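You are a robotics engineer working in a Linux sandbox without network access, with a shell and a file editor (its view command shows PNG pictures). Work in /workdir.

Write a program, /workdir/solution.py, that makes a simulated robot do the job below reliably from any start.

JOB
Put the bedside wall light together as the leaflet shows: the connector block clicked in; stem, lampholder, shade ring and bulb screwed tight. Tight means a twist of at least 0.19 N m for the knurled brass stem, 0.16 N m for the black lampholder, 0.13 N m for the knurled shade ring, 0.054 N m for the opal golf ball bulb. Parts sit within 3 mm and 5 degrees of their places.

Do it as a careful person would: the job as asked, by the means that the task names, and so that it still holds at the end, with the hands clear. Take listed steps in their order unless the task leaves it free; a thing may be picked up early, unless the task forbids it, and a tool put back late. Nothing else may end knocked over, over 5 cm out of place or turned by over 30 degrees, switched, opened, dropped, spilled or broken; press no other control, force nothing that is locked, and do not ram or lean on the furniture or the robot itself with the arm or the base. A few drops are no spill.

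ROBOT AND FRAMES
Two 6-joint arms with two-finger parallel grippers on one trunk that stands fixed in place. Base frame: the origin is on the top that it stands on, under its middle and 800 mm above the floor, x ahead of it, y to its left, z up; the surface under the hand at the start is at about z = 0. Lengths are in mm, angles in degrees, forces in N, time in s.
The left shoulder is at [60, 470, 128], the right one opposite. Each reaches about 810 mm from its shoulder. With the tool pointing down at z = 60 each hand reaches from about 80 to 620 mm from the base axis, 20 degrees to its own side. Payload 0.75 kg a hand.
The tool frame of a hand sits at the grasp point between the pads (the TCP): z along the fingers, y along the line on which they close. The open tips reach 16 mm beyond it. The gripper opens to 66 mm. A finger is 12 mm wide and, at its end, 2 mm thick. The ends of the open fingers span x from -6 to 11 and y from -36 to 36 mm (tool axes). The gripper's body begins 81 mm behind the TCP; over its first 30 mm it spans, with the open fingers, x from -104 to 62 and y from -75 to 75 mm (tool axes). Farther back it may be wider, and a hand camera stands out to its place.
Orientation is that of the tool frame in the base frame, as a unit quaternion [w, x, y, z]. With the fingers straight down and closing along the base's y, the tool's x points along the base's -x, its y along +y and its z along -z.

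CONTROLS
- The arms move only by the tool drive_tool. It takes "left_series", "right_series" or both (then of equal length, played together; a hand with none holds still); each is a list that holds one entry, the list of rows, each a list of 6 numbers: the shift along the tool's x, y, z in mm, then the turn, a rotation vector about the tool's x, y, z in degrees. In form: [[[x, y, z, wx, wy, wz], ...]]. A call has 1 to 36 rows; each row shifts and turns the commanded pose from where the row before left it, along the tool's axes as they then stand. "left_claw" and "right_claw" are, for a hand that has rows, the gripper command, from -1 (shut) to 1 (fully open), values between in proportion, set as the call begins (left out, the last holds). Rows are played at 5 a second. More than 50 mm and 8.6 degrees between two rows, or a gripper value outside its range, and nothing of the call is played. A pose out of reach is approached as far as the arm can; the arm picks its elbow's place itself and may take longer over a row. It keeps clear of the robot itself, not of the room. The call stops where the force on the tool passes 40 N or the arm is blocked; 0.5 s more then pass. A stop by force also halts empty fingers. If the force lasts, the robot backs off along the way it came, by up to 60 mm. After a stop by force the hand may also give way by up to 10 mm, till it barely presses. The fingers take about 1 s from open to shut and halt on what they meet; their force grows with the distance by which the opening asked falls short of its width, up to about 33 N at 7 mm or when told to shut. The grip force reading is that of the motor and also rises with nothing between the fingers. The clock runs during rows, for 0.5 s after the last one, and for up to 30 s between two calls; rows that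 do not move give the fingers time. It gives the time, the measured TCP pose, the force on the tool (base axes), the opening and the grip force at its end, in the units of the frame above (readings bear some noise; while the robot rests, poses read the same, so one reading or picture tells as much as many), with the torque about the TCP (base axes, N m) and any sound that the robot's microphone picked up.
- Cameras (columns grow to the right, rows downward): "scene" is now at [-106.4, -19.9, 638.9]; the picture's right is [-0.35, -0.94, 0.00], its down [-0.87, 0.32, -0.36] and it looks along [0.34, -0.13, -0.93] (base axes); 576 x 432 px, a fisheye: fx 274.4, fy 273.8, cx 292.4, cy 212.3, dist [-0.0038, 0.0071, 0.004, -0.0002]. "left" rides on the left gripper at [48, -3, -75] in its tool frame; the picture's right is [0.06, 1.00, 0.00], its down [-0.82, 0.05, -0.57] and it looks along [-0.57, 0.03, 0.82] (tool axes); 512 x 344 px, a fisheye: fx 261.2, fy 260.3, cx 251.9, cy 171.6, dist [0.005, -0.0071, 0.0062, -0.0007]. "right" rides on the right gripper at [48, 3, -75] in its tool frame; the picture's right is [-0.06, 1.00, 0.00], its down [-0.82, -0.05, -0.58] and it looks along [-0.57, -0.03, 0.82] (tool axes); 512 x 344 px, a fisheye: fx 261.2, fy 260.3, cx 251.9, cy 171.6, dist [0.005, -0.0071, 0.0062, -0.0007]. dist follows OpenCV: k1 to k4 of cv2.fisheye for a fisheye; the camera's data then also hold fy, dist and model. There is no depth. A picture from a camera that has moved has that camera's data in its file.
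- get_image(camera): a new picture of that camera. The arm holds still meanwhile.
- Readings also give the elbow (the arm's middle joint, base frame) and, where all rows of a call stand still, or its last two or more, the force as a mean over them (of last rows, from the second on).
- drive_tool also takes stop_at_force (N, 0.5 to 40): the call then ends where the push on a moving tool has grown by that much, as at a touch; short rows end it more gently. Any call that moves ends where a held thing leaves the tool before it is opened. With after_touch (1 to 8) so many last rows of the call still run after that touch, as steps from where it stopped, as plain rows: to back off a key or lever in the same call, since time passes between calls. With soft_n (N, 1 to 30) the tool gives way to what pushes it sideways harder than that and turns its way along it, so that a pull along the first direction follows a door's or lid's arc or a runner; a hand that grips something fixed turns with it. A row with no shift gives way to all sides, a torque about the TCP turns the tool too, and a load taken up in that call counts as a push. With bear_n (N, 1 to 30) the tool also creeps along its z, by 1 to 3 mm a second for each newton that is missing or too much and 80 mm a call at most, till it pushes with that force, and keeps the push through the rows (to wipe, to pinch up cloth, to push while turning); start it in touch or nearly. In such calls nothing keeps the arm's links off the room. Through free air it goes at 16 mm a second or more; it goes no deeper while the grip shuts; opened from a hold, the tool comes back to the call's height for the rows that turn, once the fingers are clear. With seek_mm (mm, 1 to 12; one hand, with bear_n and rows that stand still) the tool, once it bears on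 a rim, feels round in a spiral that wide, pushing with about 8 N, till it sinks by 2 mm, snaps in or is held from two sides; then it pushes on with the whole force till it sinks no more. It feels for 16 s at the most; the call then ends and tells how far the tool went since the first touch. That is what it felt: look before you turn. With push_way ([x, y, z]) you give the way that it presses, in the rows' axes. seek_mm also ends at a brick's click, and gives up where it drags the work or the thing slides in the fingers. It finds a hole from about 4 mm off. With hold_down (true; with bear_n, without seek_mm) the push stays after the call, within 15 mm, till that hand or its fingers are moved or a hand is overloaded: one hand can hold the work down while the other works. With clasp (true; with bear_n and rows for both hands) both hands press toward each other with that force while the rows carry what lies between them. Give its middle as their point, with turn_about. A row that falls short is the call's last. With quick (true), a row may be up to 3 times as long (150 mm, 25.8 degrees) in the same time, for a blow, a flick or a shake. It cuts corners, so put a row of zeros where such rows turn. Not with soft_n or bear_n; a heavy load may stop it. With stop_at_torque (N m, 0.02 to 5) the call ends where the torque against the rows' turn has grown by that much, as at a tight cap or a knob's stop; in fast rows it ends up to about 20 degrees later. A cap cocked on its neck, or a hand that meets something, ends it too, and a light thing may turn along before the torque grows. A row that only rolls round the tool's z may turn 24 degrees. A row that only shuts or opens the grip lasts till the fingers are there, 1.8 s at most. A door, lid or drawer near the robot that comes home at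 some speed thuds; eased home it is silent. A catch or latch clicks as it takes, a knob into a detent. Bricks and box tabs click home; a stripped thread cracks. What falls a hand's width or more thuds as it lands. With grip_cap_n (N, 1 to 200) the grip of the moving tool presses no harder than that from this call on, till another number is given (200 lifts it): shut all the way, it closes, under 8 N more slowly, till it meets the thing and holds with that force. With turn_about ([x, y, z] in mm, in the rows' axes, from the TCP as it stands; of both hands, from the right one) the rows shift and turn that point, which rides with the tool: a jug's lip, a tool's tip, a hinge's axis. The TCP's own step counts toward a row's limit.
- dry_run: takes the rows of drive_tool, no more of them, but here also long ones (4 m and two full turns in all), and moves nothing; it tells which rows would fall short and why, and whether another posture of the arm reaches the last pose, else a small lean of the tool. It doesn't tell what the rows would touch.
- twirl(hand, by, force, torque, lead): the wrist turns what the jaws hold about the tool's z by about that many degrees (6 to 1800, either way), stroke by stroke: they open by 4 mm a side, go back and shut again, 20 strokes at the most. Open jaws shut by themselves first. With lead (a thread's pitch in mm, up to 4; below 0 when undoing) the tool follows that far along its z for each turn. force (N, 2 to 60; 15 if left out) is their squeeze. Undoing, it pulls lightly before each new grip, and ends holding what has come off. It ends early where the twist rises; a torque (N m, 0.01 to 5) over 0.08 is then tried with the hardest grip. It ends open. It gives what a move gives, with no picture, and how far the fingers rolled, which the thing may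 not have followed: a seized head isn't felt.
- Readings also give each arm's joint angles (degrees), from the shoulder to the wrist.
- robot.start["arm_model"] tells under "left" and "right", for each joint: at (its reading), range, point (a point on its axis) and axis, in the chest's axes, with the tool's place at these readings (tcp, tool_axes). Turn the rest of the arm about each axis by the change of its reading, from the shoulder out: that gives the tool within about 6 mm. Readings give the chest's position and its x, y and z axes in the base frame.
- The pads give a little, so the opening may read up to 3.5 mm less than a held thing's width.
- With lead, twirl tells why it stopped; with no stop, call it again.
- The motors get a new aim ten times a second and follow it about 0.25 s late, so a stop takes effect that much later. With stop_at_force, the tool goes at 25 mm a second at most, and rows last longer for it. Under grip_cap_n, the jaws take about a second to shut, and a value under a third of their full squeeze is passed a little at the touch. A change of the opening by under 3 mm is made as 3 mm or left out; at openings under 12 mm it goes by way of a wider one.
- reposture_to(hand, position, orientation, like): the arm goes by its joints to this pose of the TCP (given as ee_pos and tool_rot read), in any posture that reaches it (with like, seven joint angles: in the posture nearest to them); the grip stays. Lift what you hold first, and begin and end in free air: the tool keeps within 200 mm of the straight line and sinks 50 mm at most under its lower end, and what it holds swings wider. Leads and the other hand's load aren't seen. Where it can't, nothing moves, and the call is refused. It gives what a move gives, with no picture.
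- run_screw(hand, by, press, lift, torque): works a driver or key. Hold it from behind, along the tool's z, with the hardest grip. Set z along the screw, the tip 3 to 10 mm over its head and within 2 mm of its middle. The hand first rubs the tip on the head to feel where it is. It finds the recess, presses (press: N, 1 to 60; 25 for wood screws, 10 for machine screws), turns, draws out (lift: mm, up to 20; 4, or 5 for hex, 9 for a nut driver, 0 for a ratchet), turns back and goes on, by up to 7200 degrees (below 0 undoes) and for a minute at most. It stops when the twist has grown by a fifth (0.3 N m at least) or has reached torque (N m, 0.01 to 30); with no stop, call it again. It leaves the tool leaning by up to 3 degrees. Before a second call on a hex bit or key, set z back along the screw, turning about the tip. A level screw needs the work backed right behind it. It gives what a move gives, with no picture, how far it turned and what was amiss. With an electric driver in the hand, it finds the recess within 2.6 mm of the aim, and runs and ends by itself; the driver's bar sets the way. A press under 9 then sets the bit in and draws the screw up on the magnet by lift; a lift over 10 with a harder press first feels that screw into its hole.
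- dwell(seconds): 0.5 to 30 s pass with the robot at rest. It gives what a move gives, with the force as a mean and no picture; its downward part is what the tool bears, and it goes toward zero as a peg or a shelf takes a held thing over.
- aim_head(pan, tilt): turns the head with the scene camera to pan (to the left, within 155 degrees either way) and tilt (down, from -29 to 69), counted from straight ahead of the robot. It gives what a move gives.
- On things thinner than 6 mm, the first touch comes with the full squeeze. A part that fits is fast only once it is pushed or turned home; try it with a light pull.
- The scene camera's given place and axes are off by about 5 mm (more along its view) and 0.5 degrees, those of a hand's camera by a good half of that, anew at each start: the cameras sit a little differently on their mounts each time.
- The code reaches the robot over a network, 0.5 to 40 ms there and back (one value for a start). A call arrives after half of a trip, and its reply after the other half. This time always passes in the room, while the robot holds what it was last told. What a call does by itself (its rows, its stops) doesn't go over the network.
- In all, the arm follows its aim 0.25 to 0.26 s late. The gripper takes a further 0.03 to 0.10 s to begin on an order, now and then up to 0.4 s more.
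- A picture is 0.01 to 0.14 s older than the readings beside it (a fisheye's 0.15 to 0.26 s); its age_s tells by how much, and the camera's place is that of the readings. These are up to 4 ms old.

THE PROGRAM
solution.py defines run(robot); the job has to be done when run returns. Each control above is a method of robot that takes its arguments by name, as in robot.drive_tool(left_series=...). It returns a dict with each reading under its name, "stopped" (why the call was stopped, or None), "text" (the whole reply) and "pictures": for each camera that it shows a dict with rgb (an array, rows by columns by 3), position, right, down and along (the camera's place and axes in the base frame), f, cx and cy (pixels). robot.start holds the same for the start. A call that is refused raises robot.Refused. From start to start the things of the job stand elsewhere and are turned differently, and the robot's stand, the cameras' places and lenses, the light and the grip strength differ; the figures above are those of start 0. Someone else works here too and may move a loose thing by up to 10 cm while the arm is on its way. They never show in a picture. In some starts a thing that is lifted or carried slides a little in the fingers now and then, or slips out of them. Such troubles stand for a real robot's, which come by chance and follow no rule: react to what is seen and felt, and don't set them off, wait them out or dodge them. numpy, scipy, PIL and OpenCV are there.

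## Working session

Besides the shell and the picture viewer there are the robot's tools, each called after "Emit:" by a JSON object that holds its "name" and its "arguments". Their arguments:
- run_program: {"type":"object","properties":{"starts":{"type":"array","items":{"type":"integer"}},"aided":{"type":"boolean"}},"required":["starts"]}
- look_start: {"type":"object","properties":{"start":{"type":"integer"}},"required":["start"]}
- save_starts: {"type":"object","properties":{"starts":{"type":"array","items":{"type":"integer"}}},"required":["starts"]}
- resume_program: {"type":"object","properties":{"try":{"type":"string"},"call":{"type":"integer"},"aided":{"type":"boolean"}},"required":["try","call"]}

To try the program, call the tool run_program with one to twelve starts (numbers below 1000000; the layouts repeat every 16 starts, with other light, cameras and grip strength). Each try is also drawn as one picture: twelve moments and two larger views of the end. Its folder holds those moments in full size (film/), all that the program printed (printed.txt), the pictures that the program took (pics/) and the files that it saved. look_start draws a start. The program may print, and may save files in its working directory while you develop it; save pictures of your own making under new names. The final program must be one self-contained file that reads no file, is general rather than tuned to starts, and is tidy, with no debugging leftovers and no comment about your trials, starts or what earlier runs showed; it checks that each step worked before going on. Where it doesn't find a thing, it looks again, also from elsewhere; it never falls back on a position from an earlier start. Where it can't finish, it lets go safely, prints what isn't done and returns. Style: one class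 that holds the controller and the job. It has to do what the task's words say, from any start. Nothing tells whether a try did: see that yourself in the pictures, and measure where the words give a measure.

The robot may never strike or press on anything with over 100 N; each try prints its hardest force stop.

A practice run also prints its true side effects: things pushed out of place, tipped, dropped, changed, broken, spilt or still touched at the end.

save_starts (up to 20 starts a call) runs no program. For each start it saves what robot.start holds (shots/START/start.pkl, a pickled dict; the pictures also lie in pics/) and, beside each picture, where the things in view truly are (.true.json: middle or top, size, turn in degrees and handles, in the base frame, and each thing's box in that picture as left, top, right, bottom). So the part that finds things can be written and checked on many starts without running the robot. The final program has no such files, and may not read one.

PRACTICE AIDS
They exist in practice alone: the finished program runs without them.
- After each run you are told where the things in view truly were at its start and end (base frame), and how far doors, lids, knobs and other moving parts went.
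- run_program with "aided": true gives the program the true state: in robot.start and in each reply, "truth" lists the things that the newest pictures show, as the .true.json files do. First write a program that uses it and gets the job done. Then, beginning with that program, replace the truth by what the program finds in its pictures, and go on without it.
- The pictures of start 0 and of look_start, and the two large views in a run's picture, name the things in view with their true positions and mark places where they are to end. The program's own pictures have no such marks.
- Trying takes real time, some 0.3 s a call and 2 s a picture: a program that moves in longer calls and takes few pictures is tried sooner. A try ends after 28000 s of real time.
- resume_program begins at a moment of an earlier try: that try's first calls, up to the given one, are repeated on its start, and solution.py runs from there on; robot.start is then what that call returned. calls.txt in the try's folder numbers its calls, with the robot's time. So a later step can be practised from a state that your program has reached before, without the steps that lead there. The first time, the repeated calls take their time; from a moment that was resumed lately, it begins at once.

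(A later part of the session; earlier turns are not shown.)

```bash
cd /workdir && cat src/n_look.py src/o_handle.py
```

```text
    # -------------------------------------------------------------- seeing

    def aim_head(self, pan, tilt):
        self.note(self.robot.aim_head(pan=pan, tilt=tilt))
        self.note(self.robot.dwell(seconds=.5))

    def overview(self):
        """A picture from the head, with the arms out of its way."""
        for arm in self.arms:
            self.park(arm)
        picture = develop(self.robot.get_image(camera='scene')['pictures']['scene'])
        picture.pose = self.arms[0].base @ picture.given
        for arm in self.arms:
            hide_balls(picture, arm_balls(arm, arm.q, hand_balls(66)))
        if self.scenery:
            view = inv(picture.pose)
            others = [(solids, view @ T) for solids, T in self.bodies()]
            fit = fit_edges([(picture, BENCH[:3], lambda x: view @ twist(x), others)], (6, 6, 6, .5, .5, 1), (4, 3, 2, 2))
            picture.pose = inv(twist(fit.x)) @ picture.pose
        return picture

    def snap(self, arm):
        """A picture from a hand, with the place that it was taken from."""
        picture = develop(self.robot.get_image(camera=arm.hand)['pictures'][arm.hand])
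        picture.q = backward(arm, picture.given @ inv(arm.mount))
        hide_fingers(picture, true_mount(arm), arm.opening)
        if arm.held:
            arm.held.pose = true_tool(arm, picture.q) @ arm.grip
        sight_lamp(arm, picture, self.landmarks, self.bodies() + [(FIXTURES, np.eye(4))])
        return picture

    def viewpoint(self, arm, point, distance, yaws=range(-180, 180, 30), tilts=(0, 15, 30, 45), unlike=None,
                  across=False):
        """The handiest free posture in which the hand's camera sees the point past the fingers, or None.

        unlike is the place of an earlier view that this one is to differ from; across asks
        for a low view across the pattress, in which the lamp stands out against the mat.
        """
        toward = heading(apply(arm.base, arm.shoulder) - point)
        hand, bodies, choices = hand_balls(66), self.obstacles(arm), []
        for yaw, tilt, lean in product(yaws, tilts, toward + np.array((0, -30, 30) if across else (0,))):
            T = turn(z=lean) @ turn(y=tilt) @ turn(z=yaw - lean) @ pose(R=DOWN)
            T[:3, 3] = point - apply(T @ arm.mount, distance * unit((0, -.35, 1)))
            q, eye = motor_angles(arm, T), apply(T, arm.mount[:3, 3])
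            if slack(arm, q) > 3:
                alike = 0 if unlike is None else max(0, 45 - angle_between(eye - point, unlike - point))
                awkward = tilt / 12 + abs(q[5] - arm.q[5]) / 70 + abs(q[3]) / 40
                sideways = min(.8, abs(eye[0] - point[0]) / (eye[2] - point[2])) if across else 0
                choices.append((awkward + alike / 4 - 10 * sideways, len(choices), q, eye))
        screens = [body for body in bodies if gap(np.r_[point, 0][None], [body]) > 18 and hasattr(body[0][0], 'edges')]
        for _, _, q, eye in sorted(choices):
            if self.clearance(arm, [q], bodies, hand) > 15 \
                    and in_sight(point[None] - eye, [(solids, shift(*-eye) @ T) for solids, T in screens])[0]:
                return q
        return None

    def look_at(self, point, distance, arm=None, **options):
        """A picture of a point from the given arm, or else from the nearest one that can take it."""
        nearest = sorted(self.arms, key=lambda a: np.linalg.norm(apply(a.base, a.shoulder) - point) + 120 * a.parked)
        for scale, arm in product((1, 1.25, 1.6), [arm] if arm else nearest):
            q = self.viewpoint(arm, np.array(point, float), scale * distance, **options)
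            if q is not None:
                self.travel(arm, q)
                return self.snap(arm)
        return None

    def find_bench(self):
        """Draws the arms in, and finds the pattress on its board with the head's camera."""
        for arm in self.arms:
            demand(self.follow(arm, [np.r_[arm.q[0], arm.home[1:5], arm.q[5]]], 1.3, opening=66), 'an arm is blocked')
        for pan, tilt in ((0, 60), (-25, 55), (25, 55), (0, 45)):
            self.aim_head(pan, tilt)
            bench = find_pattress(self.overview())
            if bench is not None:
                break
        demand(bench is not None, 'the pattress is nowhere to be seen')
        for arm in self.arms:
            arm.base = inv(bench)
        self.scenery = KEEP_OUT + [(BENCH + FIXTURES, np.eye(4))]

    def learn_arms(self):
        """Looks at the pattress from several sides, which tells how each arm differs from its readings."""
        clips = {-1: [0], 1: [0]}
        for arm in self.arms[::-1]:
            views = [(0, (15, 30, 45)), (-70, (0, 10, 20, 35)), (70, (30, 40)), (140, (10, 25, 40)), (30, (45, 35)),
                     (90, (0, 10, 20, 35)), (-30, (40, 50)), (-110, (20, 35)), (110, (45, 55)), (50, (15, 25))]
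            for yaw, tilts in views:
                picture = self.look_at((0, 0, PLATE_TOP), 190, arm, yaws=[-arm.side * yaw], tilts=tilts)
                for side in clips if picture and len(arm.sightings) > 1 else ():
                    clips[side] += clip_contrast(picture, side)
                if len(arm.sightings) >= 6:
                    break
            demand(len(arm.sightings) >= 4, f'the {arm.hand} hand can not make out the pattress')
        self.block.seat[1, 3] *= max(clips, key=lambda side: np.mean(clips[side]))
        self.landmarks = BENCH[1:]

    def track_lamp(self, arm):
        """Makes sure that the arm has seen the lamp since it was last touched."""
        for yaws in (range(-180, 180, 30), (60, 90, 120), (-60, -90, -120), (-30, 0, 30)):
            if not arm.sighted:
                self.look_at((0, 55 * arm.side, 32), 170, arm, yaws=yaws, tilts=(15, 30, 45, 60))
            if arm.sighted:
                return
            loosen(arm, 2.5)
        raise RuntimeError('the pattress can not be made out')

    def touched(self):
        for arm in self.arms:
            if arm.sightings:
                loosen(arm, 1.5)

    def ground(self, x, y):
        """The height of what a thing at x, y would lie on."""
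        if self.cover.fitted and abs(x) < 28 and abs(y) < 60:
            return COVER_TOP
        return PLATE_TOP if abs(x) < 42 and abs(y) < 77 else MAT_TOP * on_board(x, y)

    def search(self, picture, part, near=None, settled=None):
        """Where a picture seems to show a part; settled are the parts whose poses are to be trusted."""
        settled = [p for p in (self.parts if settled is None else settled) if p is not part and p.pose is not None]
        known = [NIPPLE.skin(1.5)] + [apply(p.pose, p.skin) for p in settled if p.colour is part.colour]
        others = [(p.solids, p.pose) for p in settled] + [([PATTRESS], np.eye(4))]
        return search(picture, part, np.vstack(known), others, self.ground, near)

    def survey(self):
        """Looks where the loose parts lie; one that doesn't show keeps the place where it was last seen."""
        picture, settled = self.overview(), [part for part in self.parts if part.fitted]
        for large in (True, False):
            loose = [part for part in self.parts if not part.fitted and (part.radius > 50) == large]
            finds = [(fit, part) for part in loose for fit in self.search(picture, part, settled=settled)]
            for part in loose:
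                part.leads = []
            for fit, part in sorted(finds, key=lambda find: -find[0].score):
                middle = apply(fit.pose, part.middle)
                if fit.score > .35 and all(np.linalg.norm(middle - apply(p.pose, p.middle)) > 22 for p in settled):
                    part.leads.append(middle)
                    if len(part.leads) == 1 and fit.score > .56:
                        part.pose = fit.pose
                        settled.append(part)

    def fit_part(self, part, pictures, T, spread, reaches=(5, 3, 2, 2)):
        return fit_part(part, pictures, T, spread, self.bodies(part) + [([PATTRESS], np.eye(4))], reaches)

    def locate(self, part, near):
        """Looks for a part near a point from two sides, and measures its pose; tells whether it is there."""
        distance, pictures = 125 + part.radius, []
        for _ in range(4):
            picture = self.look_at(near, distance, unlike=pictures[-1].pose[:3, 3] if pictures else None)
            finds = self.search(picture, part, near) if picture else []
            guesses = [fit.pose for fit in finds[:2] if fit.score > .45]
            if part.pose is not None and picture and np.linalg.norm(apply(part.pose, part.middle) - near) < 20:
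                guesses += [fit.pose for fit in [self.fit_part(part, [picture], part.pose, LOOSELY)] if fit.share > .5]
            if not guesses:
                return False
            pictures, near = pictures[-1:] + [picture], apply(guesses[0], part.middle)
            fit = max((self.fit_part(part, pictures, T, LOOSELY) for T in guesses), key=lambda f: f.share)
            part.pose, near = fit.pose, apply(fit.pose, part.middle) if fit.share > .55 else near
            if len(pictures) == 2 and fit.share > .55:
                part.pose = self.steadied(part, fit.pose)
                self.measure_neighbours(part, pictures)
                return True
        return False

    def steadied(self, part, T):
        """A measured pose, made exact where the part stands on the board."""
        if tilt_of(T) < 4 and abs(T[2, 3] - MAT_TOP) < 2.5 and on_board(*T[:2, 3], 8):
            middle = apply(T, part.middle)
            return pose((*middle[:2], (T[2, 3] + MAT_TOP) / 2), swing(T[:3, 2], UP) @ T[:3, :3])
        return squared(part, T)

    def measure_neighbours(self, part, pictures):
        for other in self.parts:
            if other is not part and not other.fitted and other.pose is not None \
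                    and np.linalg.norm(other.pose[:3, 3] - part.pose[:3, 3]) < part.radius + other.radius + 50:
                fit = self.fit_part(other, pictures, other.pose, (4, 4, 2, 3, 3, 8), (6, 4, 3, 2))
                if fit.share > .55 and fit.support > 25:
                    other.pose = fit.pose

    def find(self, part):
        """Finds a part: where it was left, else where the head sees it, else by going over the bench."""
        if part.leads is None and self.locate(part, apply(part.pose, part.middle)):
            return
        self.survey()
        places = part.leads[:3] + ([] if part.pose is None else [apply(part.pose, part.middle)])
        for i, near in enumerate(places):
            if all(np.linalg.norm(near - earlier) > 40 for earlier in places[:i]) and self.locate(part, near):
                return
        part.pose = None
        for y, x in product((-470, -320, -160, 0, 160, 310), (70, -90)):
            picture = self.look_at((x, y, 20), 250)
            for fit in self.search(picture, part)[:2] if picture else ():
                if fit.score > .5 and self.locate(part, apply(fit.pose, part.middle)):
                    return
        raise RuntimeError('it is nowhere to be seen')

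    def measure_held(self, arm):
        """Finds how the held part sits in the fingers."""
        part, picture = arm.held, self.snap(arm)
        picture = altered(picture, pose=true_mount(arm))
        fit = fit_part(part, [picture], arm.grip, (.8, .3, .15, .4, 1., .5), (), (3, 2, 2))
        if fit.share < .8:
            slid = max((fit_part(part, [picture], nudged(part, arm.grip, np.array([x, 0, z, 0, turned, 0])),
                                 (3, .5, 3, 1, 6, 1), (), (7, 5, 3, 2, 2))
                        for x, z, turned in ((0, 0, 0), (0, 5, 0), (4, 0, 0), (-4, 0, 0), (0, 0, 10), (0, 0, -10))),
                       key=lambda f: f.support)
            if slid.share > fit.share + .15 and slid.support > fit.support + 4:
                fit = slid
        demand(fit.share > .25 or fit.count < 12, 'it has slid in the fingers')
        arm.grip = fit.pose
        part.pose = self.tool(arm) @ arm.grip
        return fit

    # ------------------------------------------------------------ planning

    def best_spin(self, move, part, T, rise):
        """How awkward it is at best to have the hand on the part at T, and the part's pose spun to suit."""
        arm, choices, best = move.arm, [], (np.inf, None)
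        for spin in part.spins:
            tool, path = T @ spin @ move.hold.tool, []
            steps = (tool, tool @ shift(z=-BACK), shift(z=rise) @ tool, tool @ shift(z=-BACK / 2))
            askew = abs(abs(tool[2, 1]) - move.hold.slant)
            for step in steps if tool[2, 2] < .1 and askew < .6 else ():
                q = motor_angles(arm, step)
                if slack(arm, q) < 1 or abs(q[3]) > 100 or abs(q[5]) > 165 or path and np.abs(q - path[0]).max() > 40:
                    break
                path.append(q)
            if len(path) == len(steps):
                cramped = max(0, 15 - min(slack(arm, q) for q in path))
                cost = cramped / 4 + abs(path[0][3]) / 45 + abs(path[0][5]) / 120 + 6 * askew
                choices.append((cost, len(choices), path, T @ spin))
        hand, bodies = hand_balls(move.opening), self.obstacles(arm, part)
        tips = np.r_[np.linalg.norm(hand[:, :3], axis=1) < move.opening / 2 + 18, np.zeros(10, bool)]
        for cost, _, path, spun in sorted(choices):
            if cost < best[0]:
                balls = np.array([arm_balls(arm, q, hand) for q in path])
                near, far = gap(np.vstack(balls[:, tips]), bodies, 8), gap(np.vstack(balls[:, ~tips]), bodies, 20)
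                if near > 1 and far > 3:
                    best = min(best, (cost + (8 - near) / 4 + (20 - far) / 6, spun), key=lambda b: b[0])
        return best

    def moves(self, holds, gape=GAPE):
        return [Record(arm=arm, hold=hold, opening=min(hold.width + gape, 66), cost=hold.cost, poses=[])
                for arm, hold in product(self.arms, holds)]

    def narrow(self, moves, part, T, rise=LIFT):
        """Those of the moves, best first, whose hold also serves with the part at T."""
        kept = []
        for move in moves:
            cost, spun = self.best_spin(move, part, T, rise)
            if spun is not None:
                kept.append(altered(move, cost=move.cost + cost, poses=move.poses + [spun]))
        return sorted(kept, key=lambda move: move.cost)

    def free_places(self, part, rests):
        """Poses on the board with room round them, the nearest to the lamp's near side first."""
        bodies = self.bodies(part) + [(BENCH[1:] + FIXTURES, np.eye(4))]
        places = sorted(product((-105, -85, -50, 0, 50, 90), range(-300, 301, 25)),
                        key=lambda p: np.hypot(p[0] + 105, .6 * (p[1] - self.arms[0].base[1, 3])))
        for (x, y), rest in product(places, rests):
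            for yaw in (90, 0, 180, 270) if any(rest) else (90,):
                T = resting(part, rest, yaw, x, y, MAT_TOP)
                balls = move_balls(T, part.balls)
                if on_board(*balls[:, :2].T, 12).all() and gap(balls, bodies) > 20:
                    yield T

    def choose_move(self, part):
        """The next move for a part: onto the lamp, or else to a place from where that can be done."""
        fitters = self.narrow(self.moves(part.holds), part, part.seat, part.entry + HOVER)
        demand(fitters, 'no hand can bring it to its seat')
        for move in self.narrow(fitters, part, part.pose)[:1]:
            return altered(move, start=move.poses[1], end=move.poses[0], final=True)
        lying = [rest for rest in part.rests + part.odd if any(rest) and 180 not in rest][:1]
        for gape in (GAPE, GAPE / 2):
            takers, found = self.narrow(self.moves(part.holds + part.spare, gape), part, part.pose)[:8], []
            for rests, ready in ((part.rests[:1], True), (lying, False)) if takers else ():
                for T in islice(self.free_places(part, rests), 60):
                    later = self.narrow(fitters[:4], part, T) if ready else fitters
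                    found += [altered(move, cost=move.cost + later[0].cost)
                              for move in (self.narrow(takers, part, T)[:1] if later else ())]
                    if len(found) >= 6:
                        break
                if found:
                    move = min(found, key=lambda move: move.cost)
                    return altered(move, start=move.poses[0], end=move.poses[1], final=False)
        raise RuntimeError('no hand can take it from where it lies')

    # ------------------------------------------------------------ handling

    def holding(self, arm):
        return -4 < arm.opening - arm.width < 2 and arm.opening > .8

    def check_hold(self, arm, moved=True):
        if not self.holding(arm):
            arm.held = None
            raise RuntimeError('it slipped out of the fingers')
        demand(moved, 'the hand met something')

    def confirm(self, arm, part, start):
        """Checks from close by that the part still lies at start, and gives that pose more exactly."""
        fit = self.fit_part(part, [self.snap(arm)], start, (3, 3, .2, .7, .7, 4), (6, 4, 3, 2))
        moved = np.linalg.norm(fit.x[:3])
        demand((fit.share > .4 or fit.count < 15) and moved < 6 and abs(fit.x[5]) < 8, 'it has been moved')
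        part.pose = fit.pose
        return fit.pose, moved

    def pick(self, part, move):
        """Takes the part, lifts it, and measures how it sits in the fingers."""
        arm, hold, start = move.arm, move.hold, move.start
        self.travel(arm, motor_angles(arm, start @ hold.tool @ shift(z=-BACK)))
        start, _ = self.confirm(arm, part, start)
        above = shift(z=-min(BACK, np.ptp(apply(inv(hold.tool), part.skin)[:, 2]), 24))
        for _ in range(4):
            self.settle(arm, start @ hold.tool @ above, 1.2)
            start, moved = self.confirm(arm, part, start)
            if moved < 1.5:
                break
        demand(moved < 1.5, 'it does not lie still')
        tool = start @ hold.tool
        if move.opening < 63:
            self.spread(arm, move.opening)
        demand(self.slide(arm, shift(z=.7) @ tool, .15), 'the fingers met something')
        demand(np.linalg.norm(self.tool(arm)[:3, 3] - tool[:3, 3]) < 3.5, 'the fingers met something')
        self.settle(arm, tool, .9, 4)
        self.shut(arm, part.squeeze)
        arm.width = hold.width
        demand(self.holding(arm), 'the fingers missed it')
        arm.held, arm.grip = part, inv(self.tool(arm)) @ start
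        arm.grip = shift(y=-apply(arm.grip, inv(start)[:3] @ np.r_[tool[:3, 3], 1])[1]) @ arm.grip
        rise = max(LIFT, part.seat[2, 3] + part.entry + HOVER - start[2, 3]) if self.on_lamp(part) else LIFT
        self.check_hold(arm, self.slide(arm, shift(z=rise) @ self.tool(arm), .25))
        self.measure_held(arm)

    def carry(self, arm, T):
        """Brings the held part near a pose, and measures it there."""
        goal = motor_angles(arm, T @ inv(arm.grip))
        demand(slack(arm, goal) > -2, 'it sits badly in the fingers')
        self.park(self.other(arm))
        self.check_hold(arm, self.follow(arm, self.route(arm, goal), .8))
        self.measure_held(arm)

    def hover(self, arm, T, within=.8):
        """Brings the held part's foot exactly to a pose."""
        self.settle(arm, T @ inv(arm.grip), within, 5, arm.grip[:3, 3])
        self.check_hold(arm)

    def lower(self, arm, T):
        """Lowers the held part toward a pose, and gives the pose that it gets to."""
        self.check_hold(arm, self.slide(arm, T @ inv(arm.grip), .1, free=False, still=2))
        arm.held.pose = self.tool(arm) @ arm.grip
        return arm.held.pose

    def release(self, arm, gape=GAPE):
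        """Stops pressing, and opens the fingers."""
        self.follow(arm, [arm.q], free=False)
        self.spread(arm, min(arm.width + gape, 66))
        arm.held = None

    def withdraw(self, arm):
        """Draws the empty hand back along its fingers, or else upward."""
        for goal in (self.tool(arm) @ shift(z=-BACK), shift(z=BACK) @ self.tool(arm)):
            if slack(arm, motor_angles(arm, goal)) > -4:
                self.slide(arm, goal)
                break
        self.spread(arm, 66)

    def put_down(self, arm, T):
        part = arm.held
        self.carry(arm, shift(z=LIFT) @ T)
        self.hover(arm, shift(z=6) @ T, 1.5)
        self.lower(arm, shift(z=-1.5) @ T)
        self.release(arm)
        self.withdraw(arm)
        part.pose, part.leads = pose(np.r_[part.pose[:2, 3], T[2, 3]], T[:3, :3]), None
```

```bash
cd /workdir && cat src/p_job.py src/z_run.py dev/devbase.py dev/lib.py dev/ck.py dev/l.sh dev/ed.py b.sh
```

```text
    # ------------------------------------------------------------- fitting

    def on_lamp(self, part):
        """Whether the part is on its post or in its socket, at whatever height."""
        offset = part.pose[:3, 3] - part.seat[:3, 3]
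        return np.hypot(*offset[:2]) < 6 and -4 < offset[2] < part.entry + 2 and tilt_of(part.pose) < 25

    def insert(self, arm, part, end):
        """Lowers the held part over its post or into its socket; where it lands on the rim, tries round about."""
        self.carry(arm, shift(z=part.entry + HOVER) @ end)
        bite = min(3., .45 * part.entry)
        for count, offset in enumerate(PECKS):
            over = shift(*offset, part.entry + 2.5) @ end
            if count:
                self.check_hold(arm, self.slide(arm, shift(z=3) @ over @ inv(arm.grip), .2))
                self.measure_held(arm)
            self.hover(arm, over)
            reached = self.lower(arm, shift(z=-4.5 - bite) @ over)
            self.touched()
            if reached[2, 3] < end[2, 3] + part.entry - bite:
                return pose(np.r_[reached[:2, 3], end[2, 3]], end[:3, :3])
        raise RuntimeError('it does not go in')

    def press(self, arm):
        """Presses straight down from where the hand is, ever harder; tells whether something clicked."""
        for force in range(10, 45, 4):
            torques = force / 1000 * np.degrees(-self.tool(arm)[2, :3] @ joint_slopes(arm, arm.q)[:3])
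            goal = arm.q + torques / STIFFNESS - lag(arm, arm.q, np.clip(torques, -1, 1))
            if not self.send(arm, paced(arm, [arm.command, goal], .2) + [goal]) or self.clicked():
                break
        return self.clicked()

    def clicked(self):
        return any('snap' in sound or 'click' in sound for sound in self.sounds)

    def click_in(self, part):
        """Presses the block, which lies between its clips, home with the shut fingertips."""
        moves = self.narrow(self.moves(part.holds[:1]), part, part.pose, 0)
        demand(moves, 'no hand can press it')
        arm, tool = moves[0].arm, moves[0].poses[0] @ shift(z=2 * part.middle[2]) @ pose(R=DOWN) @ shift(-4, 0, -16.5)
        self.track_lamp(arm)
        self.travel(arm, motor_angles(arm, shift(z=BACK) @ tool))
        self.spread(arm, 0)
        self.settle(arm, shift(z=5) @ tool)
        self.slide(arm, shift(z=-1) @ tool, .1, free=False)
        part.secured = self.press(arm)
        self.withdraw(arm)
        self.touched()
        demand(part.secured, 'it does not click in')

    def wound_back(self, arm, tool):
        """The tool's pose, turned about the lamp's axis to where a clockwise stroke begins."""
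        for _ in range(2):
            tool = turn(z=arm.sense * motor_angles(arm, tool)[5] + STROKE / 2) @ tool
        return tool

    def stroke(self, arm, part, push):
        """Turns the part clockwise in a light grip as far as the wrist goes; tells whether it met its seat."""
        thread, start = part.thread, arm.q[5]
        self.slide(arm, shift(z=-push - thread.pitch / 2) @ self.tool(arm), .2, still=0, free=False)
        pace = 7 if part.pose[2, 3] - part.seat[2, 3] < thread.pitch + 2 else 15
        free = self.roll(arm, min(STROKE / 2, arm.sense * arm.command[5] + 35 * pace), pace, stop_at_torque=thread.snug)
        part.pose = shift(z=max(part.seat[2, 3], part.pose[2, 3] - thread.pitch * abs(arm.q[5] - start) / 360))
        self.touched()
        demand(self.holding(arm), 'the fingers slid off it')
        return not free

    def tighten(self, arm, part, twist):
        """Turns on slowly in a firm grip; tells whether the twist rose by that much."""
        self.shut(arm, part.squeeze)
        free = self.roll(arm, arm.sense * arm.command[5] + 28, .8, stop_at_torque=twist)
        demand(self.holding(arm), 'the fingers slid off it')
        return not free and 'torque' in self.reply['stopped']

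    def regrip(self, arm, part):
        """Opens the hand, turns it back round a part that is on its thread, and takes that anew."""
        hold = part.thread.hold
        self.release(arm, 12)
        demand(self.roll(arm, -STROKE / 2, 23.5), 'the hand met something')
        fit = self.fit_part(part, [self.snap(arm)], part.pose, (.5, .5, 2.5, 1, 1, .1))
        if fit.share > .45:
            part.pose = shift(z=max(part.seat[2, 3], (part.pose[2, 3] + fit.pose[2, 3]) / 2))
        self.settle(arm, self.wound_back(arm, part.pose @ hold.tool), .8, 4)
        self.shut(arm, part.thread.squeeze)
        arm.width = hold.width
        demand(self.holding(arm), 'it is no longer on its thread')

    def reach_thread(self, part):
        """Brings an open hand down round a part that stands on its thread; gives that arm."""
        hold = part.thread.hold
        moves = self.narrow(self.moves([hold]), part, shift(z=part.pose[2, 3]), 0)
        demand(moves, 'no hand can turn it')
        arm = moves[0].arm
        self.track_lamp(arm)
        grasp = apply(part.pose, (0, 0, apply(hold.tool, (0, 0, 5))[2]))
        tool = self.wound_back(arm, shift(z=part.pose[2, 3]) @ hold.tool)
        self.travel(arm, motor_angles(arm, shift(*grasp[:2], BACK) @ tool))
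        self.spread(arm, moves[0].opening)
        self.settle(arm, shift(*grasp[:2], 24) @ tool, 1.2)
        demand(self.slide(arm, shift(*grasp[:2]) @ tool, .15), 'the fingers met something')
        self.shut(arm, part.thread.squeeze)
        arm.width = hold.width
        demand(self.holding(arm), 'it is no longer on its thread')
        self.slide(arm, tool, .1, free=False)
        part.pose = shift(z=part.pose[2, 3])
        return arm

    def screw(self, arm, part):
        """Screws the part that the hand grips down stroke by stroke, till it is tight."""
        thread, arm.held, snug = part.thread, None, False
        twists = [1.2 * thread.tight + .02, 1.1 * thread.tight + .01]
        if np.hypot(*self.tool(arm)[:2, 3]) > 1.8 or tilt_of(self.tool(arm)) < 177.5:
            self.regrip(arm, part)
        for count in range(int(part.entry / thread.pitch) + 8):
            if self.stroke(arm, part, .3 if count else 2):
                self.regrip(arm, part)
                part.secured = self.tighten(arm, part, twists[snug])
                snug = True
            if part.secured:
                break
            self.regrip(arm, part)
        self.release(arm, 12)
        self.withdraw(arm)
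        demand(part.secured, 'it does not get tight')

    def install(self, part, move):
        """Fits the part that the hand holds."""
        arm, end = move.arm, move.end
        turning = part.thread is not None and move.hold is part.thread.hold
        if turning:
            end = self.wound_back(arm, end @ inv(arm.grip)) @ arm.grip
        self.sounds = []
        end = self.insert(arm, part, end)
        if turning:
            self.shut(arm, part.thread.squeeze)
            self.screw(arm, part)
        else:
            self.lower(arm, shift(z=part.entry - 8 if part.thread else -1.5) @ end)
            part.secured = self.press(arm) if part is self.block else part.thread is None
            self.release(arm)
            self.withdraw(arm)
        self.touched()

    def inspect(self, part):
        """Measures from two sides how a part sits on the lamp; tells whether it is there."""
        middle, pictures = apply(part.seat, part.middle), []
        for _ in range(2):
            picture = self.look_at(middle, 125 + part.radius, tilts=(20, 35, 50), across=True,
                                   unlike=pictures[0].pose[:3, 3] if pictures else None)
            pictures += [picture] if picture else []
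        demand(pictures, 'its seat can not be seen')
        fit = max((self.fit_part(part, pictures, shift(z=z) @ part.seat, (2, 2, 3, 4, 4, 4))
                   for z in (0, part.entry / 3, 2 * part.entry / 3, part.entry)), key=lambda f: f.support)
        part.pose = fit.pose
        return fit.share > .35 and self.on_lamp(part)

    def seated(self, part):
        miss = apply(part.pose, part.middle) - apply(part.seat, part.middle)
        turned = rot_vector(part.seat[:3, :3].T @ part.pose[:3, :3])
        return np.linalg.norm(miss) < 2.7 and np.linalg.norm(turned[:2 if part.round else 3]) < 4.5

    def recover(self, move):
        """Gets the hands empty and clear after a setback; what is held goes back where it was taken."""
        for arm in self.arms:
            if arm.held:
                try:
                    self.check_hold(arm, self.slide(arm, shift(z=arm.held.entry + HOVER) @ self.tool(arm), .2))
                    self.put_down(arm, move.start)
                except (RuntimeError, self.robot.Refused):
                    arm.held = None
            if not arm.parked and (arm.opening < 64 or self.clearance(arm, [arm.q], self.bodies(), hand_balls(66)) < 12):
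                arm.width = max(arm.opening, 10)
                self.release(arm)
                self.withdraw(arm)

    def fit(self, part):
        """Gets one part onto the lamp, trying anew after setbacks."""
        setbacks, move = 0, None
        for _ in range(24):
            try:
                if part.pose is None or not self.on_lamp(part) or not self.inspect(part):
                    part.secured = False
                    self.find(part)
                if part.secured and self.seated(part):
                    part.fitted = True
                    return
                part.secured = False
                if part.thread and self.on_lamp(part):
                    self.screw(self.reach_thread(part), part)
                    continue
                if part is self.block and self.seated(part):
                    self.click_in(part)
                    continue
                move = self.choose_move(part)
                if move.final:
                    self.track_lamp(move.arm)
                self.pick(part, move)
                if move.final:
                    self.install(part, move)
                else:
                    self.put_down(move.arm, move.end)
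            except (RuntimeError, self.robot.Refused) as trouble:
                setbacks += 1
                print(f'{part.name}: {trouble}')
                self.recover(move)
                if setbacks == 8:
                    break
        raise RuntimeError(f'the {part.name} could not be fitted')

    def work(self):
        try:
            self.find_bench()
            self.survey()
            self.learn_arms()
            for part in self.parts:
                self.fit(part)
                print(f'{part.name}: fitted')
        except (RuntimeError, self.robot.Refused) as trouble:
            print(f'Stopped: {trouble}.')
        for arm in self.arms:
            try:
                self.park(arm)
            except (RuntimeError, self.robot.Refused) as trouble:
                print(f'The {arm.hand} arm is not parked: {trouble}.')
        undone = [part.name for part in self.parts if not part.fitted]
        print('Not done: ' + ', '.join(undone) + '.' if undone else 'The wall light is put together.')


def run(robot):
    Fitter(robot).work()


import pickle, time, traceback, base64, zlib, sys
np.set_printoptions(precision=1, suppress=True, linewidth=250, floatmode='fixed')
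CHECKPOINT = None
class Spy:
    def __init__(s, robot):
        s.r = robot; s.start = robot.start; s.Refused = robot.Refused; s.calls = []; s.truth = {}; s.fresh = set(); s.see(robot.start); s.base = 0; s.dev = None
    def see(s, r):
        t = r.get('truth') or []
        t = t['things'] if isinstance(t, dict) else t
        if t and r.get('pictures'): s.fresh = {x['name'] for x in t}
        for x in t: s.truth[x['name']] = x
    def __getattr__(s, name):
        def call(**k):
            try: r = getattr(s.r, name)(**k)
            except s.Refused as e:
                s.dev.say('REFUSED', name, e); s.calls.append((name, k, {'refused': str(e)})); raise
            s.see(r)
            if name == 'get_image': s.last = r['pictures'][k['camera']]
            s.calls.append((name, k, {a: b for a, b in r.items() if a not in ('pictures', 'truth')}))
            if r.get('stopped') or r.get('heard'): s.dev.say('!!', r.get('stopped'), '|', r.get('heard'))
            return r
        return call
    def true(s, word):
        return ([v for k, v in s.truth.items() if k.endswith(word)] + [None])[0]
WORD = {'brass cover': 'cover', 'lampholder': 'black lampholder', 'shade ring': 'ring', 'shade': 'dish shade'}
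def brief(v):
    if isinstance(v, np.ndarray) and v.shape == (4, 4): return '<%s t%.1f h%.0f>' % (v[:3, 3], tilt_of(v), heading(v[:3, 2] if 10 < tilt_of(v) < 170 else v[:3, 0]))
    if isinstance(v, Record):
        if hasattr(v, 'side'): return v.hand
        if hasattr(v, 'name'): return v.name
        if hasattr(v, 'share'): return 'fit(%.2f of %d x%s%s)' % (v.share, v.count, v.x[:6], ' score %.2f' % v.score if hasattr(v, 'score') else '')
        if hasattr(v, 'final'): return 'move(%s tilt %d w %d final %s %s -> %s)' % (v.arm.hand, v.hold.tilt, v.hold.width, v.final, brief(v.start), brief(v.end))
        return 'rec'
    if isinstance(v, (float, np.floating)): return '%.1f' % v
    if isinstance(v, (tuple, list)): return '(' + ','.join(brief(x) for x in v[:4]) + ')'
    return str(v)[:80]
LOGGED = 'find_bench learn_arms track_lamp survey locate find measure_held choose_move confirm pick carry hover lower release withdraw put_down insert press click_in stroke tighten regrip reach_thread screw install inspect recover fit park shut'.split()
LOGGED += [n for n in 'finish examine'.split() if hasattr(Fitter, n)]
class Dev(Fitter):
    def __init__(s, robot):
        s.spy = Spy(robot); s.spy.dev = s; s.pics = []; s.out = open('log.txt', 'w'); s.depth = 0; s.marks = {}; s.t0 = time.process_time()
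        if CHECKPOINT:
            c = pickle.loads(zlib.decompress(base64.b64decode(CHECKPOINT))); now = robot.start; s.spy.start = c['start']; Fitter.__init__(s, s.spy); s.spy.base = c['n']; s.spy.truth = dict(c['truth'], **s.spy.truth)
            for a, d in zip(s.arms, c['arms']): vars(a).update(d); a.held = a.held and [p for p in s.parts if p.name == a.held][0]
            for p, d in zip(s.parts, c['parts']): vars(p).update(d)
            s.parts[0].seat[1, 3] = c['clip']; s.scenery = KEEP_OUT + [(BENCH + FIXTURES, np.eye(4))]; s.landmarks = BENCH[1:]; s.note(now); s.resumed = True
        else: Fitter.__init__(s, s.spy); s.resumed = False
        for name in LOGGED:
            if hasattr(s, name): setattr(s, name, s.wrap(name, getattr(s, name)))
    def n(s): return s.spy.base + len(s.spy.calls)
    fails = 5
    def recover(s, move):
        s.fails -= 1; Fitter.recover(s, move)
        if s.fails <= 0: s.mark('stop'); raise RuntimeError('dev: too many setbacks')
    def say(s, *a): print('%4d %4.0f' % (s.n(), s.reply['time']), ' ' * s.depth + ' '.join(str(x) for x in a), file=s.out, flush=True)
    def mark(s, tag):
        start = dict(s.spy.start); start['pictures'] = {k: dict(v, rgb=v['rgb'][:8, :8]) for k, v in start['pictures'].items()}
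        s.marks[s.n()] = dict(tag=tag, n=s.n(), start=start, truth=dict(s.spy.truth), clip=s.parts[0].seat[1, 3],
                              arms=[dict(vars(a), held=a.held and a.held.name) for a in s.arms], parts=[{k: getattr(p, k) for k in ('pose', 'leads', 'fitted', 'secured')} for p in s.parts])
        s.marks[s.n()] = pickle.loads(pickle.dumps(s.marks[s.n()])); s.say('== MARK', tag)
    def wrap(s, name, f):
        def g(*a, **k):
            if name == 'park' and a[0].parked: return f(*a, **k)
            if name in ('find', 'inspect'): s.mark(name + ' ' + a[0].name)
            big = name in ('find_bench learn_arms locate find pick put_down insert click_in screw install inspect recover fit reach_thread track_lamp'.split())
            if big: s.say('>', name, *[brief(x) for x in a])
            s.depth += 1; t = time.process_time()
            try: r = f(*a, **k)
            except RuntimeError as e:
                s.depth -= 1
                if not hasattr(e, 'told'): e.told = 1; s.say('XX', name, e, *[s.state(x) for x in a if hasattr(x, 'side')])
                raise
            s.depth -= 1; extra = [s.state(x) for x in a if hasattr(x, 'side')] if name not in ('park', 'track_lamp') else []
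            if name in ('locate', 'inspect', 'confirm', 'regrip'): extra += [s.versus(x) for x in a if hasattr(x, 'name')]
            if name == 'measure_held': extra = [s.versus(a[0].held), 'grip', brief(a[0].grip)]
            if name == 'survey': extra = ['\n' + ' ' * 14 + s.versus(p) + ' leads %d' % len(p.leads or ()) for p in s.parts if not p.fitted]
            if name == 'learn_arms': extra = ['\n   %s %d %s' % (x.hand, len(x.sightings), x.faults) for x in s.arms] + ['clip', s.parts[0].seat[1, 3]]
            if name == 'find_bench': extra = [brief(inv(s.arms[0].base))]
            t = time.process_time() - t
            s.say('<' if big else '-', name, '' if r is None else brief(r), *extra, 'cpu %.0f' % t if t > 3 else ''); return r
        return g
    def bench(s):
        t = s.spy.true('pattress')
        return t and shift(*t['centre'][:2]) @ turn(z=wrap(t['yaw'] + 90, 180))
    def true(s, part):
        t = s.spy.true(WORD.get(part.name, part.name))
        return t and s.bench() is not None and (apply(inv(s.bench()), t['centre']), t['yaw'], t['tilt'], t['name'] in s.spy.fresh)
    def versus(s, part):
        t = s.true(part)
        if part.pose is None: return '%s: unknown; true %s' % (part.name, t and t[0])
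        m = apply(part.pose, part.middle); text = '%s: mine %s t%.1f' % (part.name, m, tilt_of(part.pose))
        return text + (' ERR%s %s t%d y%d' % ('' if t[3] else '(stale)', m - t[0], t[2], t[1]) if t else '')
    def state(s, arm):
        T = s.tool(arm); extra = ''
        if arm.held: H = T @ arm.grip; extra = ' foot %s t%.1f' % (H[:3, 3], tilt_of(H))
        return '[%s %s t%.0f r%.0f%s o%.1f F%s tw%.2f]' % (arm.hand[0], T[:3, 3], 180 - tilt_of(T), arm.sense * arm.q[5], extra, arm.opening, arm.force, arm.twist)
    def keep(s, p, arm):
        s.pics.append(Record(png=cv2.imencode('.png', s.spy.last['rgb'])[1], data={k: v for k, v in s.spy.last.items() if k != 'rgb'}, n=s.n(), hand=arm.hand if arm else 'scene', pose=p.pose,
                             hidden=cv2.imencode('.png', p.hidden)[1], poses={x.name: x.pose for x in s.parts}, truth=dict(s.spy.truth), fresh=set(s.spy.fresh), fitted=[x.name for x in s.parts if x.fitted],
                             **(dict(q=p.q, opening=arm.opening, mount=true_mount(arm), held=arm.held and arm.held.name, grip=arm.grip, sighted=arm.sighted, sightings=len(arm.sightings)) if arm else {})))
    def snap(s, arm):
        k = len(arm.sightings); p = Fitter.snap(s, arm); s.keep(p, arm)
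        s.say('. snap', arm.hand, p.pose[:3, 3], 'SIGHT' if len(arm.sightings) > k else '', 'sd', np.round(np.sqrt(np.diag(arm.doubt)[12:14]), 1), arm.faults[12:14], arm.sighted); return p
    def fit_part(s, part, pictures, T, spread, *a):
        f = Fitter.fit_part(s, part, pictures, T, spread, *a)
        if spread[0] <= 2: s.say('  fit', part.name, brief(T), '->', brief(f.pose), '%.2f of %d' % (f.share, f.count))
        return f
    def roll(s, arm, angle, pace, **k):
        r = Fitter.roll(s, arm, angle, pace, **k)
        if pace < 5: s.say('  roll to %.1f at %.1f tw %.2f' % (angle, arm.sense * arm.q[5], arm.twist))
        return r
    def send(s, arm, *a, **k):
        r = Fitter.send(s, arm, *a, **k)
        if sys._getframe(1).f_code.co_name == 'press': s.say('  push', s.state(arm))
        return r
    def overview(s):
        p = Fitter.overview(s); s.keep(p, None); return p
    def save(s): pickle.dump(dict(pics=s.pics, calls=s.spy.calls, marks=s.marks, base=s.spy.base), open('log.pkl', 'wb'))
    def find_bench(s):
        if not s.resumed: Fitter.find_bench(s)
    def learn_arms(s):
        if not s.resumed: Fitter.learn_arms(s)
    def survey(s):
        if s.resumed and not s.spy.calls and not s.marks: return
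        Fitter.survey(s)
    def fit(s, part):
        if part.fitted: return
        if s.parts.index(part) >= s.upto: s.mark('stop'); raise RuntimeError('dev stop')
        Fitter.fit(s, part); s.save()
    upto = 99
def run(robot):
    d = Dev(robot)
    try: main(d)
    except Exception: d.say(traceback.format_exc()); print(traceback.format_exc()[-600:])
    d.say('cpu', time.process_time() - d.t0); d.save()
def main(d): d.work()
import sys, pickle, glob, json, time
sys.path.insert(0,'/workdir/dev')
open('/tmp/all.py','w').write(''.join(open(f).read() for f in sorted(glob.glob('/workdir/src/[a-y]_*.py'))))
exec(compile(open('/tmp/all.py').read(),'/tmp/all.py','exec'))
from view import *
np.set_printoptions(precision=2,suppress=True,linewidth=170)
def draw(im,pic,solids,T,s,others=(),col=(255,0,255),r=.8):
    e=visible_edges(pic,solids,T,others)
    if len(e): dots(im,project(pic,apply(T,e[:,:3])),s,col,r)
def qmat(q): return Rotation.from_quat([q[1],q[2],q[3],q[0]]).as_matrix()
def fit_dims(make,d,items,iters=6,spread=(10,10,10,4,4,4),reach=3,prior=3.,verbose=True,basis=None):
    """items: list of [pic,T,others]; T is refined in place within spread. make(d)->solids"""
    d=np.array(d,float); d0=d.copy(); n=len(d); spread=np.array(spread,float)
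    for it in range(iters):
        S=make(d); H=np.eye(n)/prior**2; g=(d0-d)/prior**2; sh=[]
        Sd=[make(d+1e-3*k) for k in np.eye(n)]
        for item in items:
            pic,T,oth=item
            f=fit_edges([(pic,S,lambda x:T@twist(x),oth)],spread,reaches=(reach,2)); T=item[1]=T@twist(f.x); sh.append(f.share)
            eye=inv(T)[:3,3]; e=np.vstack([s.edges(eye) for s in S]); P=apply(T,e[:,:3])
            ok=shown(pic,project(pic,P))&in_sight(P,[(S,T)]+list(oth))
            E=[np.vstack([s.edges(eye) for s in SS]) for SS in Sd]
            if any(len(x)!=len(e) for x in E) or ok.sum()<8: continue
            e=e[ok]; at,nn=marks(pic,move_edges(T,e)); o,c=find_edges(pic,at,nn,e[:,9:],reach)
            A=np.array([np.sum((project(pic,apply(T,x[ok,:3]))-at)*nn,1)*1e3 for x in E]+[np.sum((project(pic,apply(T@twist(x),e[:,:3]))-at)*nn,1)*100 for x in .01*np.eye(6)]).T
            w=c/(1+(o/(reach/2))**2)**2*(np.abs(A).max(1)<30); M=A.T@(A*w[:,None]); v=A.T@(w*o); K=M[:n,n:]@np.linalg.inv(M[n:,n:]+np.diag(spread**-2))
            H+=M[:n,:n]-K@M[n:,:n]; g+=v[:n]-K@v[n:]
        d=d+np.linalg.solve(H,g)
    if verbose: print(d,'sd',np.sqrt(np.diag(np.linalg.inv(H))),'share',np.mean(sh).round(2),np.min(sh).round(2))
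    return d
def crop(pic,centre,half,n=300,gamma=.7,draws=()):
    """upright pinhole crop about a bench point"""
    c=apply(inv(pic.pose),centre); z=unit(c); x=unit(np.cross(z,pic.pose[2,:3]+1e-3*np.array([0,1,0]))); y=np.cross(z,x); g=np.linspace(-half,half,n); u,v=np.meshgrid(g,g)
    im=(255*(cv2.remap(pic.rgb,project(pic,c+u[...,None]*x+v[...,None]*y).astype(np.float32),None,cv2.INTER_CUBIC).clip(0,255)/255)**gamma).astype(np.uint8)
    for S,T,*oth in draws:
        T=inv(pic.pose)@T; P=apply(T,visible_edges(pic,S,T,*oth)[:,:3]); P=P*(np.linalg.norm(c)/(P@z))[:,None]
        dots(im,(np.c_[P@x,P@y]/half+1)*(n-1)/2,1,(255,0,255),.9)
    return im
def fit_shape(make,d,groups,iters=8,reach=3,prior=2.,spread=(5,5,5,4,4,4)):
    """groups: [T_bench, pictures]; shared dims d"""
    d=np.array(d,float)+.013; d0=d.copy(); n=len(d); spread=np.array(spread,float)
    for it in range(iters):
        S=make(d); H=np.eye(n)/prior**2; g=(d0-d)/prior**2; sh=[]; Sd=[make(d+1e-3*k) for k in np.eye(n)]
        for item in groups:
            T0=item[0]
            f=fit_edges([(p,S,lambda x,p=p:inv(p.pose)@T0@twist(x),()) for p in item[1]],spread,reaches=(reach,2) if it else (8,6,4,3)); item[0]=T0@twist(f.x); sh.append(f.share)
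            M=np.zeros((n+6,n+6)); v=np.zeros(n+6)
            for pic in item[1]:
                T=inv(pic.pose)@item[0]; eye=inv(T)[:3,3]; e=np.vstack([s.edges(eye) for s in S]); P=apply(T,e[:,:3])
                ok=shown(pic,project(pic,P))&in_sight(P,[(S,T)]); E=[np.vstack([s.edges(eye) for s in SS]) for SS in Sd]
                if any(len(x)!=len(e) for x in E) or ok.sum()<8: continue
                e=e[ok]; at,nn=marks(pic,move_edges(T,e)); o,c=find_edges(pic,at,nn,e[:,9:],reach)
                A=np.array([np.sum((project(pic,apply(T,x[ok,:3]))-at)*nn,1)*1e3 for x in E]+[np.sum((project(pic,apply(T@twist(x),e[:,:3]))-at)*nn,1)*100 for x in .01*np.eye(6)]).T
                w=c/(1+(o/(reach/2))**2)**2*(np.abs(A).max(1)<30); M+=A.T@(A*w[:,None]); v+=A.T@(w*o)
            K=M[:n,n:]@np.linalg.inv(M[n:,n:]+np.diag(spread**-2)); H+=M[:n,:n]-K@M[n:,:n]; g+=v[:n]-K@v[n:]
        d=d+np.linalg.solve(H,g)
    print(d,'sd',np.sqrt(np.diag(np.linalg.inv(H))),'share',np.round(sh,2))
    for T,_ in groups: print('   at',T[:3,3],'tilt %.1f'%angle_between(T[:3,2],UP),'head %.0f'%heading(T[:3,2]))
    return d
from PIL import Image
def load_run(run):
    D=pickle.load(open(f'/workdir/runs/{run}/log.pkl','rb'))
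    for r in D['pics']:
        b=f'/workdir/runs/{run}/pics/{r.n:03d}_{r.hand}'; r.file=b
    return D
def load_pic(r):
    if hasattr(r,'png'): d=dict(r.data); d['rgb']=cv2.imdecode(r.png,1)
    else: d=json.load(open(r.file+'.json')); d['rgb']=np.array(Image.open(r.file+'.png').convert('RGB'))
    p=develop(d); p.pose=r.pose
    if r.hand!='scene': p.q=r.q; hide_fingers(p,r.mount,r.opening)
    return p
PARTS={p.name:p for p in make_parts()}
def overlay(r,names=None,s=1.5,gamma=.6):
    p=load_pic(r); im=up((255*(p.rgb/255)**gamma).astype(np.uint8),s)
    for n,T in r.poses.items():
        if T is not None and (names is None or n in names): draw(im,p,PARTS[n].solids,inv(p.pose)@T,s)
    cv2.drawContours(im,[(c*s).astype(np.int32) for c in cv2.findContours(p.hidden,1,1)[0]],-1,(0,255,0),1)
    im=np.ascontiguousarray(im[::-1,::-1]) if r.hand!='scene' else im; cv2.putText(im,str(r.n),(5,20),0,.6,(255,255,0),2); return im
def load_run(run): return pickle.load(open(glob.glob(f'/workdir/runs/{run}*/log.pkl')[0],'rb'))
def load_pic(r):
    d=dict(r.data); d['rgb']=cv2.imdecode(r.png,1); p=develop(d); p.pose=r.pose
    if r.hand!='scene': p.q=r.q
    if hasattr(r,'hidden'): p.hidden=cv2.imdecode(r.hidden,0)
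    elif r.hand!='scene': hide_fingers(p,r.mount,r.opening)
    return p
def offline(D,n):
    c=D['marks'][n]; s=Fitter(Record(start=c['start'],Refused=KeyError))
    for a,d in zip(s.arms,c['arms']): vars(a).update(d); a.held=a.held and [p for p in s.parts if p.name==a.held][0]
    for p,d in zip(s.parts,c['parts']): vars(p).update(d)
    s.parts[0].seat[1,3]=c['clip']; s.scenery=KEEP_OUT+[(BENCH+FIXTURES,np.eye(4))]; s.landmarks=BENCH[1:]; return s
def pic_at(D,n): return [r for r in D['pics'] if r.n==n][0]
"""ck.py RUN CALL -> writes /tmp/ck.py with the checkpoint"""
import sys,pickle,zlib,base64
D=pickle.load(open(__import__('glob').glob(f'/workdir/runs/{sys.argv[1]}*/log.pkl')[0],'rb'))
if len(sys.argv)<3: print({k:v['tag'] for k,v in D['marks'].items()})
else: open('/tmp/ck.py','w').write('CHECKPOINT=%r\n'%base64.b64encode(zlib.compress(pickle.dumps(D['marks'][int(sys.argv[2])]))))
#!/bin/bash
# l.sh RUN FROM TO : log lines between call numbers, without the noise
awk -v a=${2:-0} -v b=${3:-99999} '$1+0>=a && $1+0<=b && $1 ~ /^[0-9]+$/' /workdir/runs/$1*/log.txt | grep -v -E "${X:-snap|- park|track_lamp|> (pick|install|find|locate|insert)|< (find|pick|install|insert|put_down|screw|fit)|- (withdraw|survey|release)}" | sed -E 's/ +/ /g; s/\[ /[/g' | cut -c1-${W:-190}
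def sub(p,a,b,n=1):
    p='/workdir/'+(p if '/' in p else 'src/'+p+'.py'); s=open(p).read(); assert s.count(a)==n,(p,a,s.count(a)); open(p,'w').write(s.replace(a,b))
def between(p,a,b,new):
    p='/workdir/'+(p if '/' in p else 'src/'+p+'.py'); s=open(p).read(); i=s.index(a); j=s.index(b,i+1) if b else len(s); open(p,'w').write(s[:i]+new+s[j:])
#!/bin/bash
# b.sh exp.py -> builds solution.py with the dev helpers and an experiment
cd /workdir; cat src/[a-y]_*.py dev/devbase.py "$@" > solution.py; python3 -m py_compile solution.py
```

```bash
cd /workdir && ls runs | tail -8 && dev/l.sh 022 365 420 | head -60; cat dev/view.py | head -40
```

```text
018_start3
019_start3
020_start3
021_start0
021_start1
021_start5
021_start8
022_start0
 365 741 > learn_arms
 365 741 < learn_arms 
 365 741 > fit connector block
 365 741 > fit brass cover
 365 741 > fit stem
 365 741 > fit cup
 365 741 > fit lampholder
 365 741 > fit shade
 365 741 == MARK find shade
 372 761 < locate True shade: mine [46.0 -194.3 24.4] t0.0 ERR [1.0 0.7 -0.6] t0 y-90 
 372 761 - choose_move move(right tilt 58 w 3 final True <[46.0 -194.3 12.2] t0.0 h150> -> <[0.0 0.0 120.0] t0.0 h-135>) 
 376 770 - confirm (<[44.0 -195.3 12.1] t0.8 h150>,2.1) [r [-50.4 -135.1 64.5] t58 r47 o66.0 F[0.6 -0.3 2.3] tw0.02] shade: mine [44.2 -195.2 24.3] t0.8 ERR [-0.8 -0.2 -0.7] t0 y-90 
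 379 772 - confirm (<[44.1 -195.0 12.0] t0.8 h150>,0.4) [r [-34.5 -146.2 51.2] t58 r47 o66.0 F[-0.6 8.7 -3.1] tw0.04] shade: mine [44.2 -194.9 24.2] t0.8 ERR [-0.8 0.1 -0.8] t0 y-90 
 383 780 - shut [r [-16.2 -155.7 40.5] t58 r49 o1.9 F[-2.1 -5.3 2.9] tw-0.11] 
 385 782 - measure_held fit(0.57 of 90 x[4.8 1.1 9.4 -0.3 3.0 -0.1]) shade: mine [49.8 -199.3 46.4] t3.1 ERR [4.8 -4.3 -3.6] t4 y-89 grip <[4.9 -13.9 85.3] t121.7 h-92> 
 387 788 - measure_held fit(0.58 of 91 x[-0.1 0.1 0.0 -0.2 -0.1 0.0]) shade: mine [0.8 -1.2 172.6] t0.3 ERR [5.8 2.8 -2.4] t3 y-12 grip <[4.7 -13.8 85.3] t121.4 h-92> 
 387 788 - carry [r [-56.4 -57.2 193.4] t58 r-1 foot [0.8 -1.3 160.3] t0.3 o1.6 F[-0.4 1.5 1.2] tw0.01] 
 391 792 - hover [r [-56.2 -56.4 184.4] t59 r4 foot [0.6 -0.0 151.8] t0.1 o1.6 F[0.2 -5.8 0.3] tw-0.05] 
 392 794 - lower <[-0.7 0.9 145.8] t0.3 h-135> [r [-57.3 -55.9 178.3] t59 r6 foot [-0.7 0.9 145.8] t0.3 o1.6 F[-0.4 -0.1 3.9] tw-0.02] 
 393 799 - lower <[-2.2 3.8 125.6] t1.1 h-134> [r [-58.6 -53.6 157.1] t59 r17 foot [-2.2 3.8 125.6] t1.1 o4.0 F[-0.3 -1.7 6.6] tw0.01] 
 397 807 == MARK inspect shade
 397 807 > inspect shade
 401 815 fit shade <[0.0 0.0 120.0] t0.0 h0> -> <[-0.6 0.1 123.7] t3.2 h0> 0.03 of 275
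 401 815 fit shade <[0.0 0.0 129.7] t0.0 h0> -> <[2.0 -0.6 130.8] t2.9 h-0> 0.06 of 257
 401 815 fit shade <[0.0 0.0 139.3] t0.0 h0> -> <[-0.4 -0.3 143.2] t16.7 h171> 0.47 of 263
 401 815 fit shade <[0.0 0.0 149.0] t0.0 h0> -> <[-0.4 -0.3 143.8] t16.2 h177> 0.48 of 267
 401 815 < inspect True shade: mine [-3.8 -0.1 155.6] t16.2 ERR [2.2 -2.1 1.6] t29 y-13 
 401 815 - choose_move move(right tilt 58 w 3 final True <[-0.4 -0.3 143.8] t16.2 h177> -> <[0.0 0.0 120.0] t0.0 h-30>) 
 405 825 XX confirm it has been moved [r [40.6 -94.9 209.4] t50 r-22 o65.7 F[-6.8 -4.9 -1.7] tw0.04]
 405 825 > recover move(right tilt 58 w 3 final True <[-0.4 -0.3 143.8] t16.2 h177> -> <[0.0 0.0 120.0] t0.0 h-30>)
 405 825 < recover 
 405 825 == MARK inspect shade
 405 825 > inspect shade
 409 833 fit shade <[0.0 0.0 120.0] t0.0 h0> -> <[-0.7 0.9 119.9] t3.4 h0> 0.05 of 300
 409 833 fit shade <[0.0 0.0 129.7] t0.0 h0> -> <[0.7 -1.7 131.8] t2.1 h0> 0.05 of 289
 409 833 fit shade <[0.0 0.0 139.3] t0.0 h0> -> <[-0.5 -0.4 137.2] t1.1 h0> 0.08 of 288
 409 833 fit shade <[0.0 0.0 149.0] t0.0 h0> -> <[1.7 -0.9 147.8] t2.0 h0> 0.11 of 291
 409 833 < inspect False shade: mine [1.3 -0.8 160.0] t2.0 ERR [7.3 -2.8 6.0] t29 y-13 
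 409 833 == MARK find shade
 413 842 < locate False shade: mine [1.3 -0.8 160.0] t2.0 ERR [7.3 -2.8 6.0] t29 y-13 
import numpy as np, cv2
def show(ims, out='/tmp/a.png', cols=3, scale=1.0, flip=False):
    ims=[cv2.resize(i,None,fx=scale,fy=scale,interpolation=cv2.INTER_CUBIC) if scale!=1 else i for i in ims]
    if flip: ims=[i[::-1,::-1] for i in ims]
    h=max(i.shape[0] for i in ims); w=max(i.shape[1] for i in ims)
    rows=(len(ims)+cols-1)//cols
    W=np.zeros((h*rows,w*cols,3),np.uint8)
    for k,i in enumerate(ims):
        if i.ndim==2: i=np.dstack([i]*3)
        W[k//cols*h:k//cols*h+i.shape[0],k%cols*w:k%cols*w+i.shape[1]]=i
    cv2.imwrite(out,W[...,::-1])
def dots(im,uv,s,col=(255,0,255),r=1):
    for u in np.asarray(uv).reshape(-1,2):
        if np.all(np.abs(u)<5000): cv2.circle(im,tuple(int(round(v)) for v in ((u+.5)*s-.5)*16),int(r*16),col,-1,cv2.LINE_AA,4)
def up(rgb,s): return cv2.resize(np.ascontiguousarray(rgb),None,fx=s,fy=s,interpolation=cv2.INTER_CUBIC)
```

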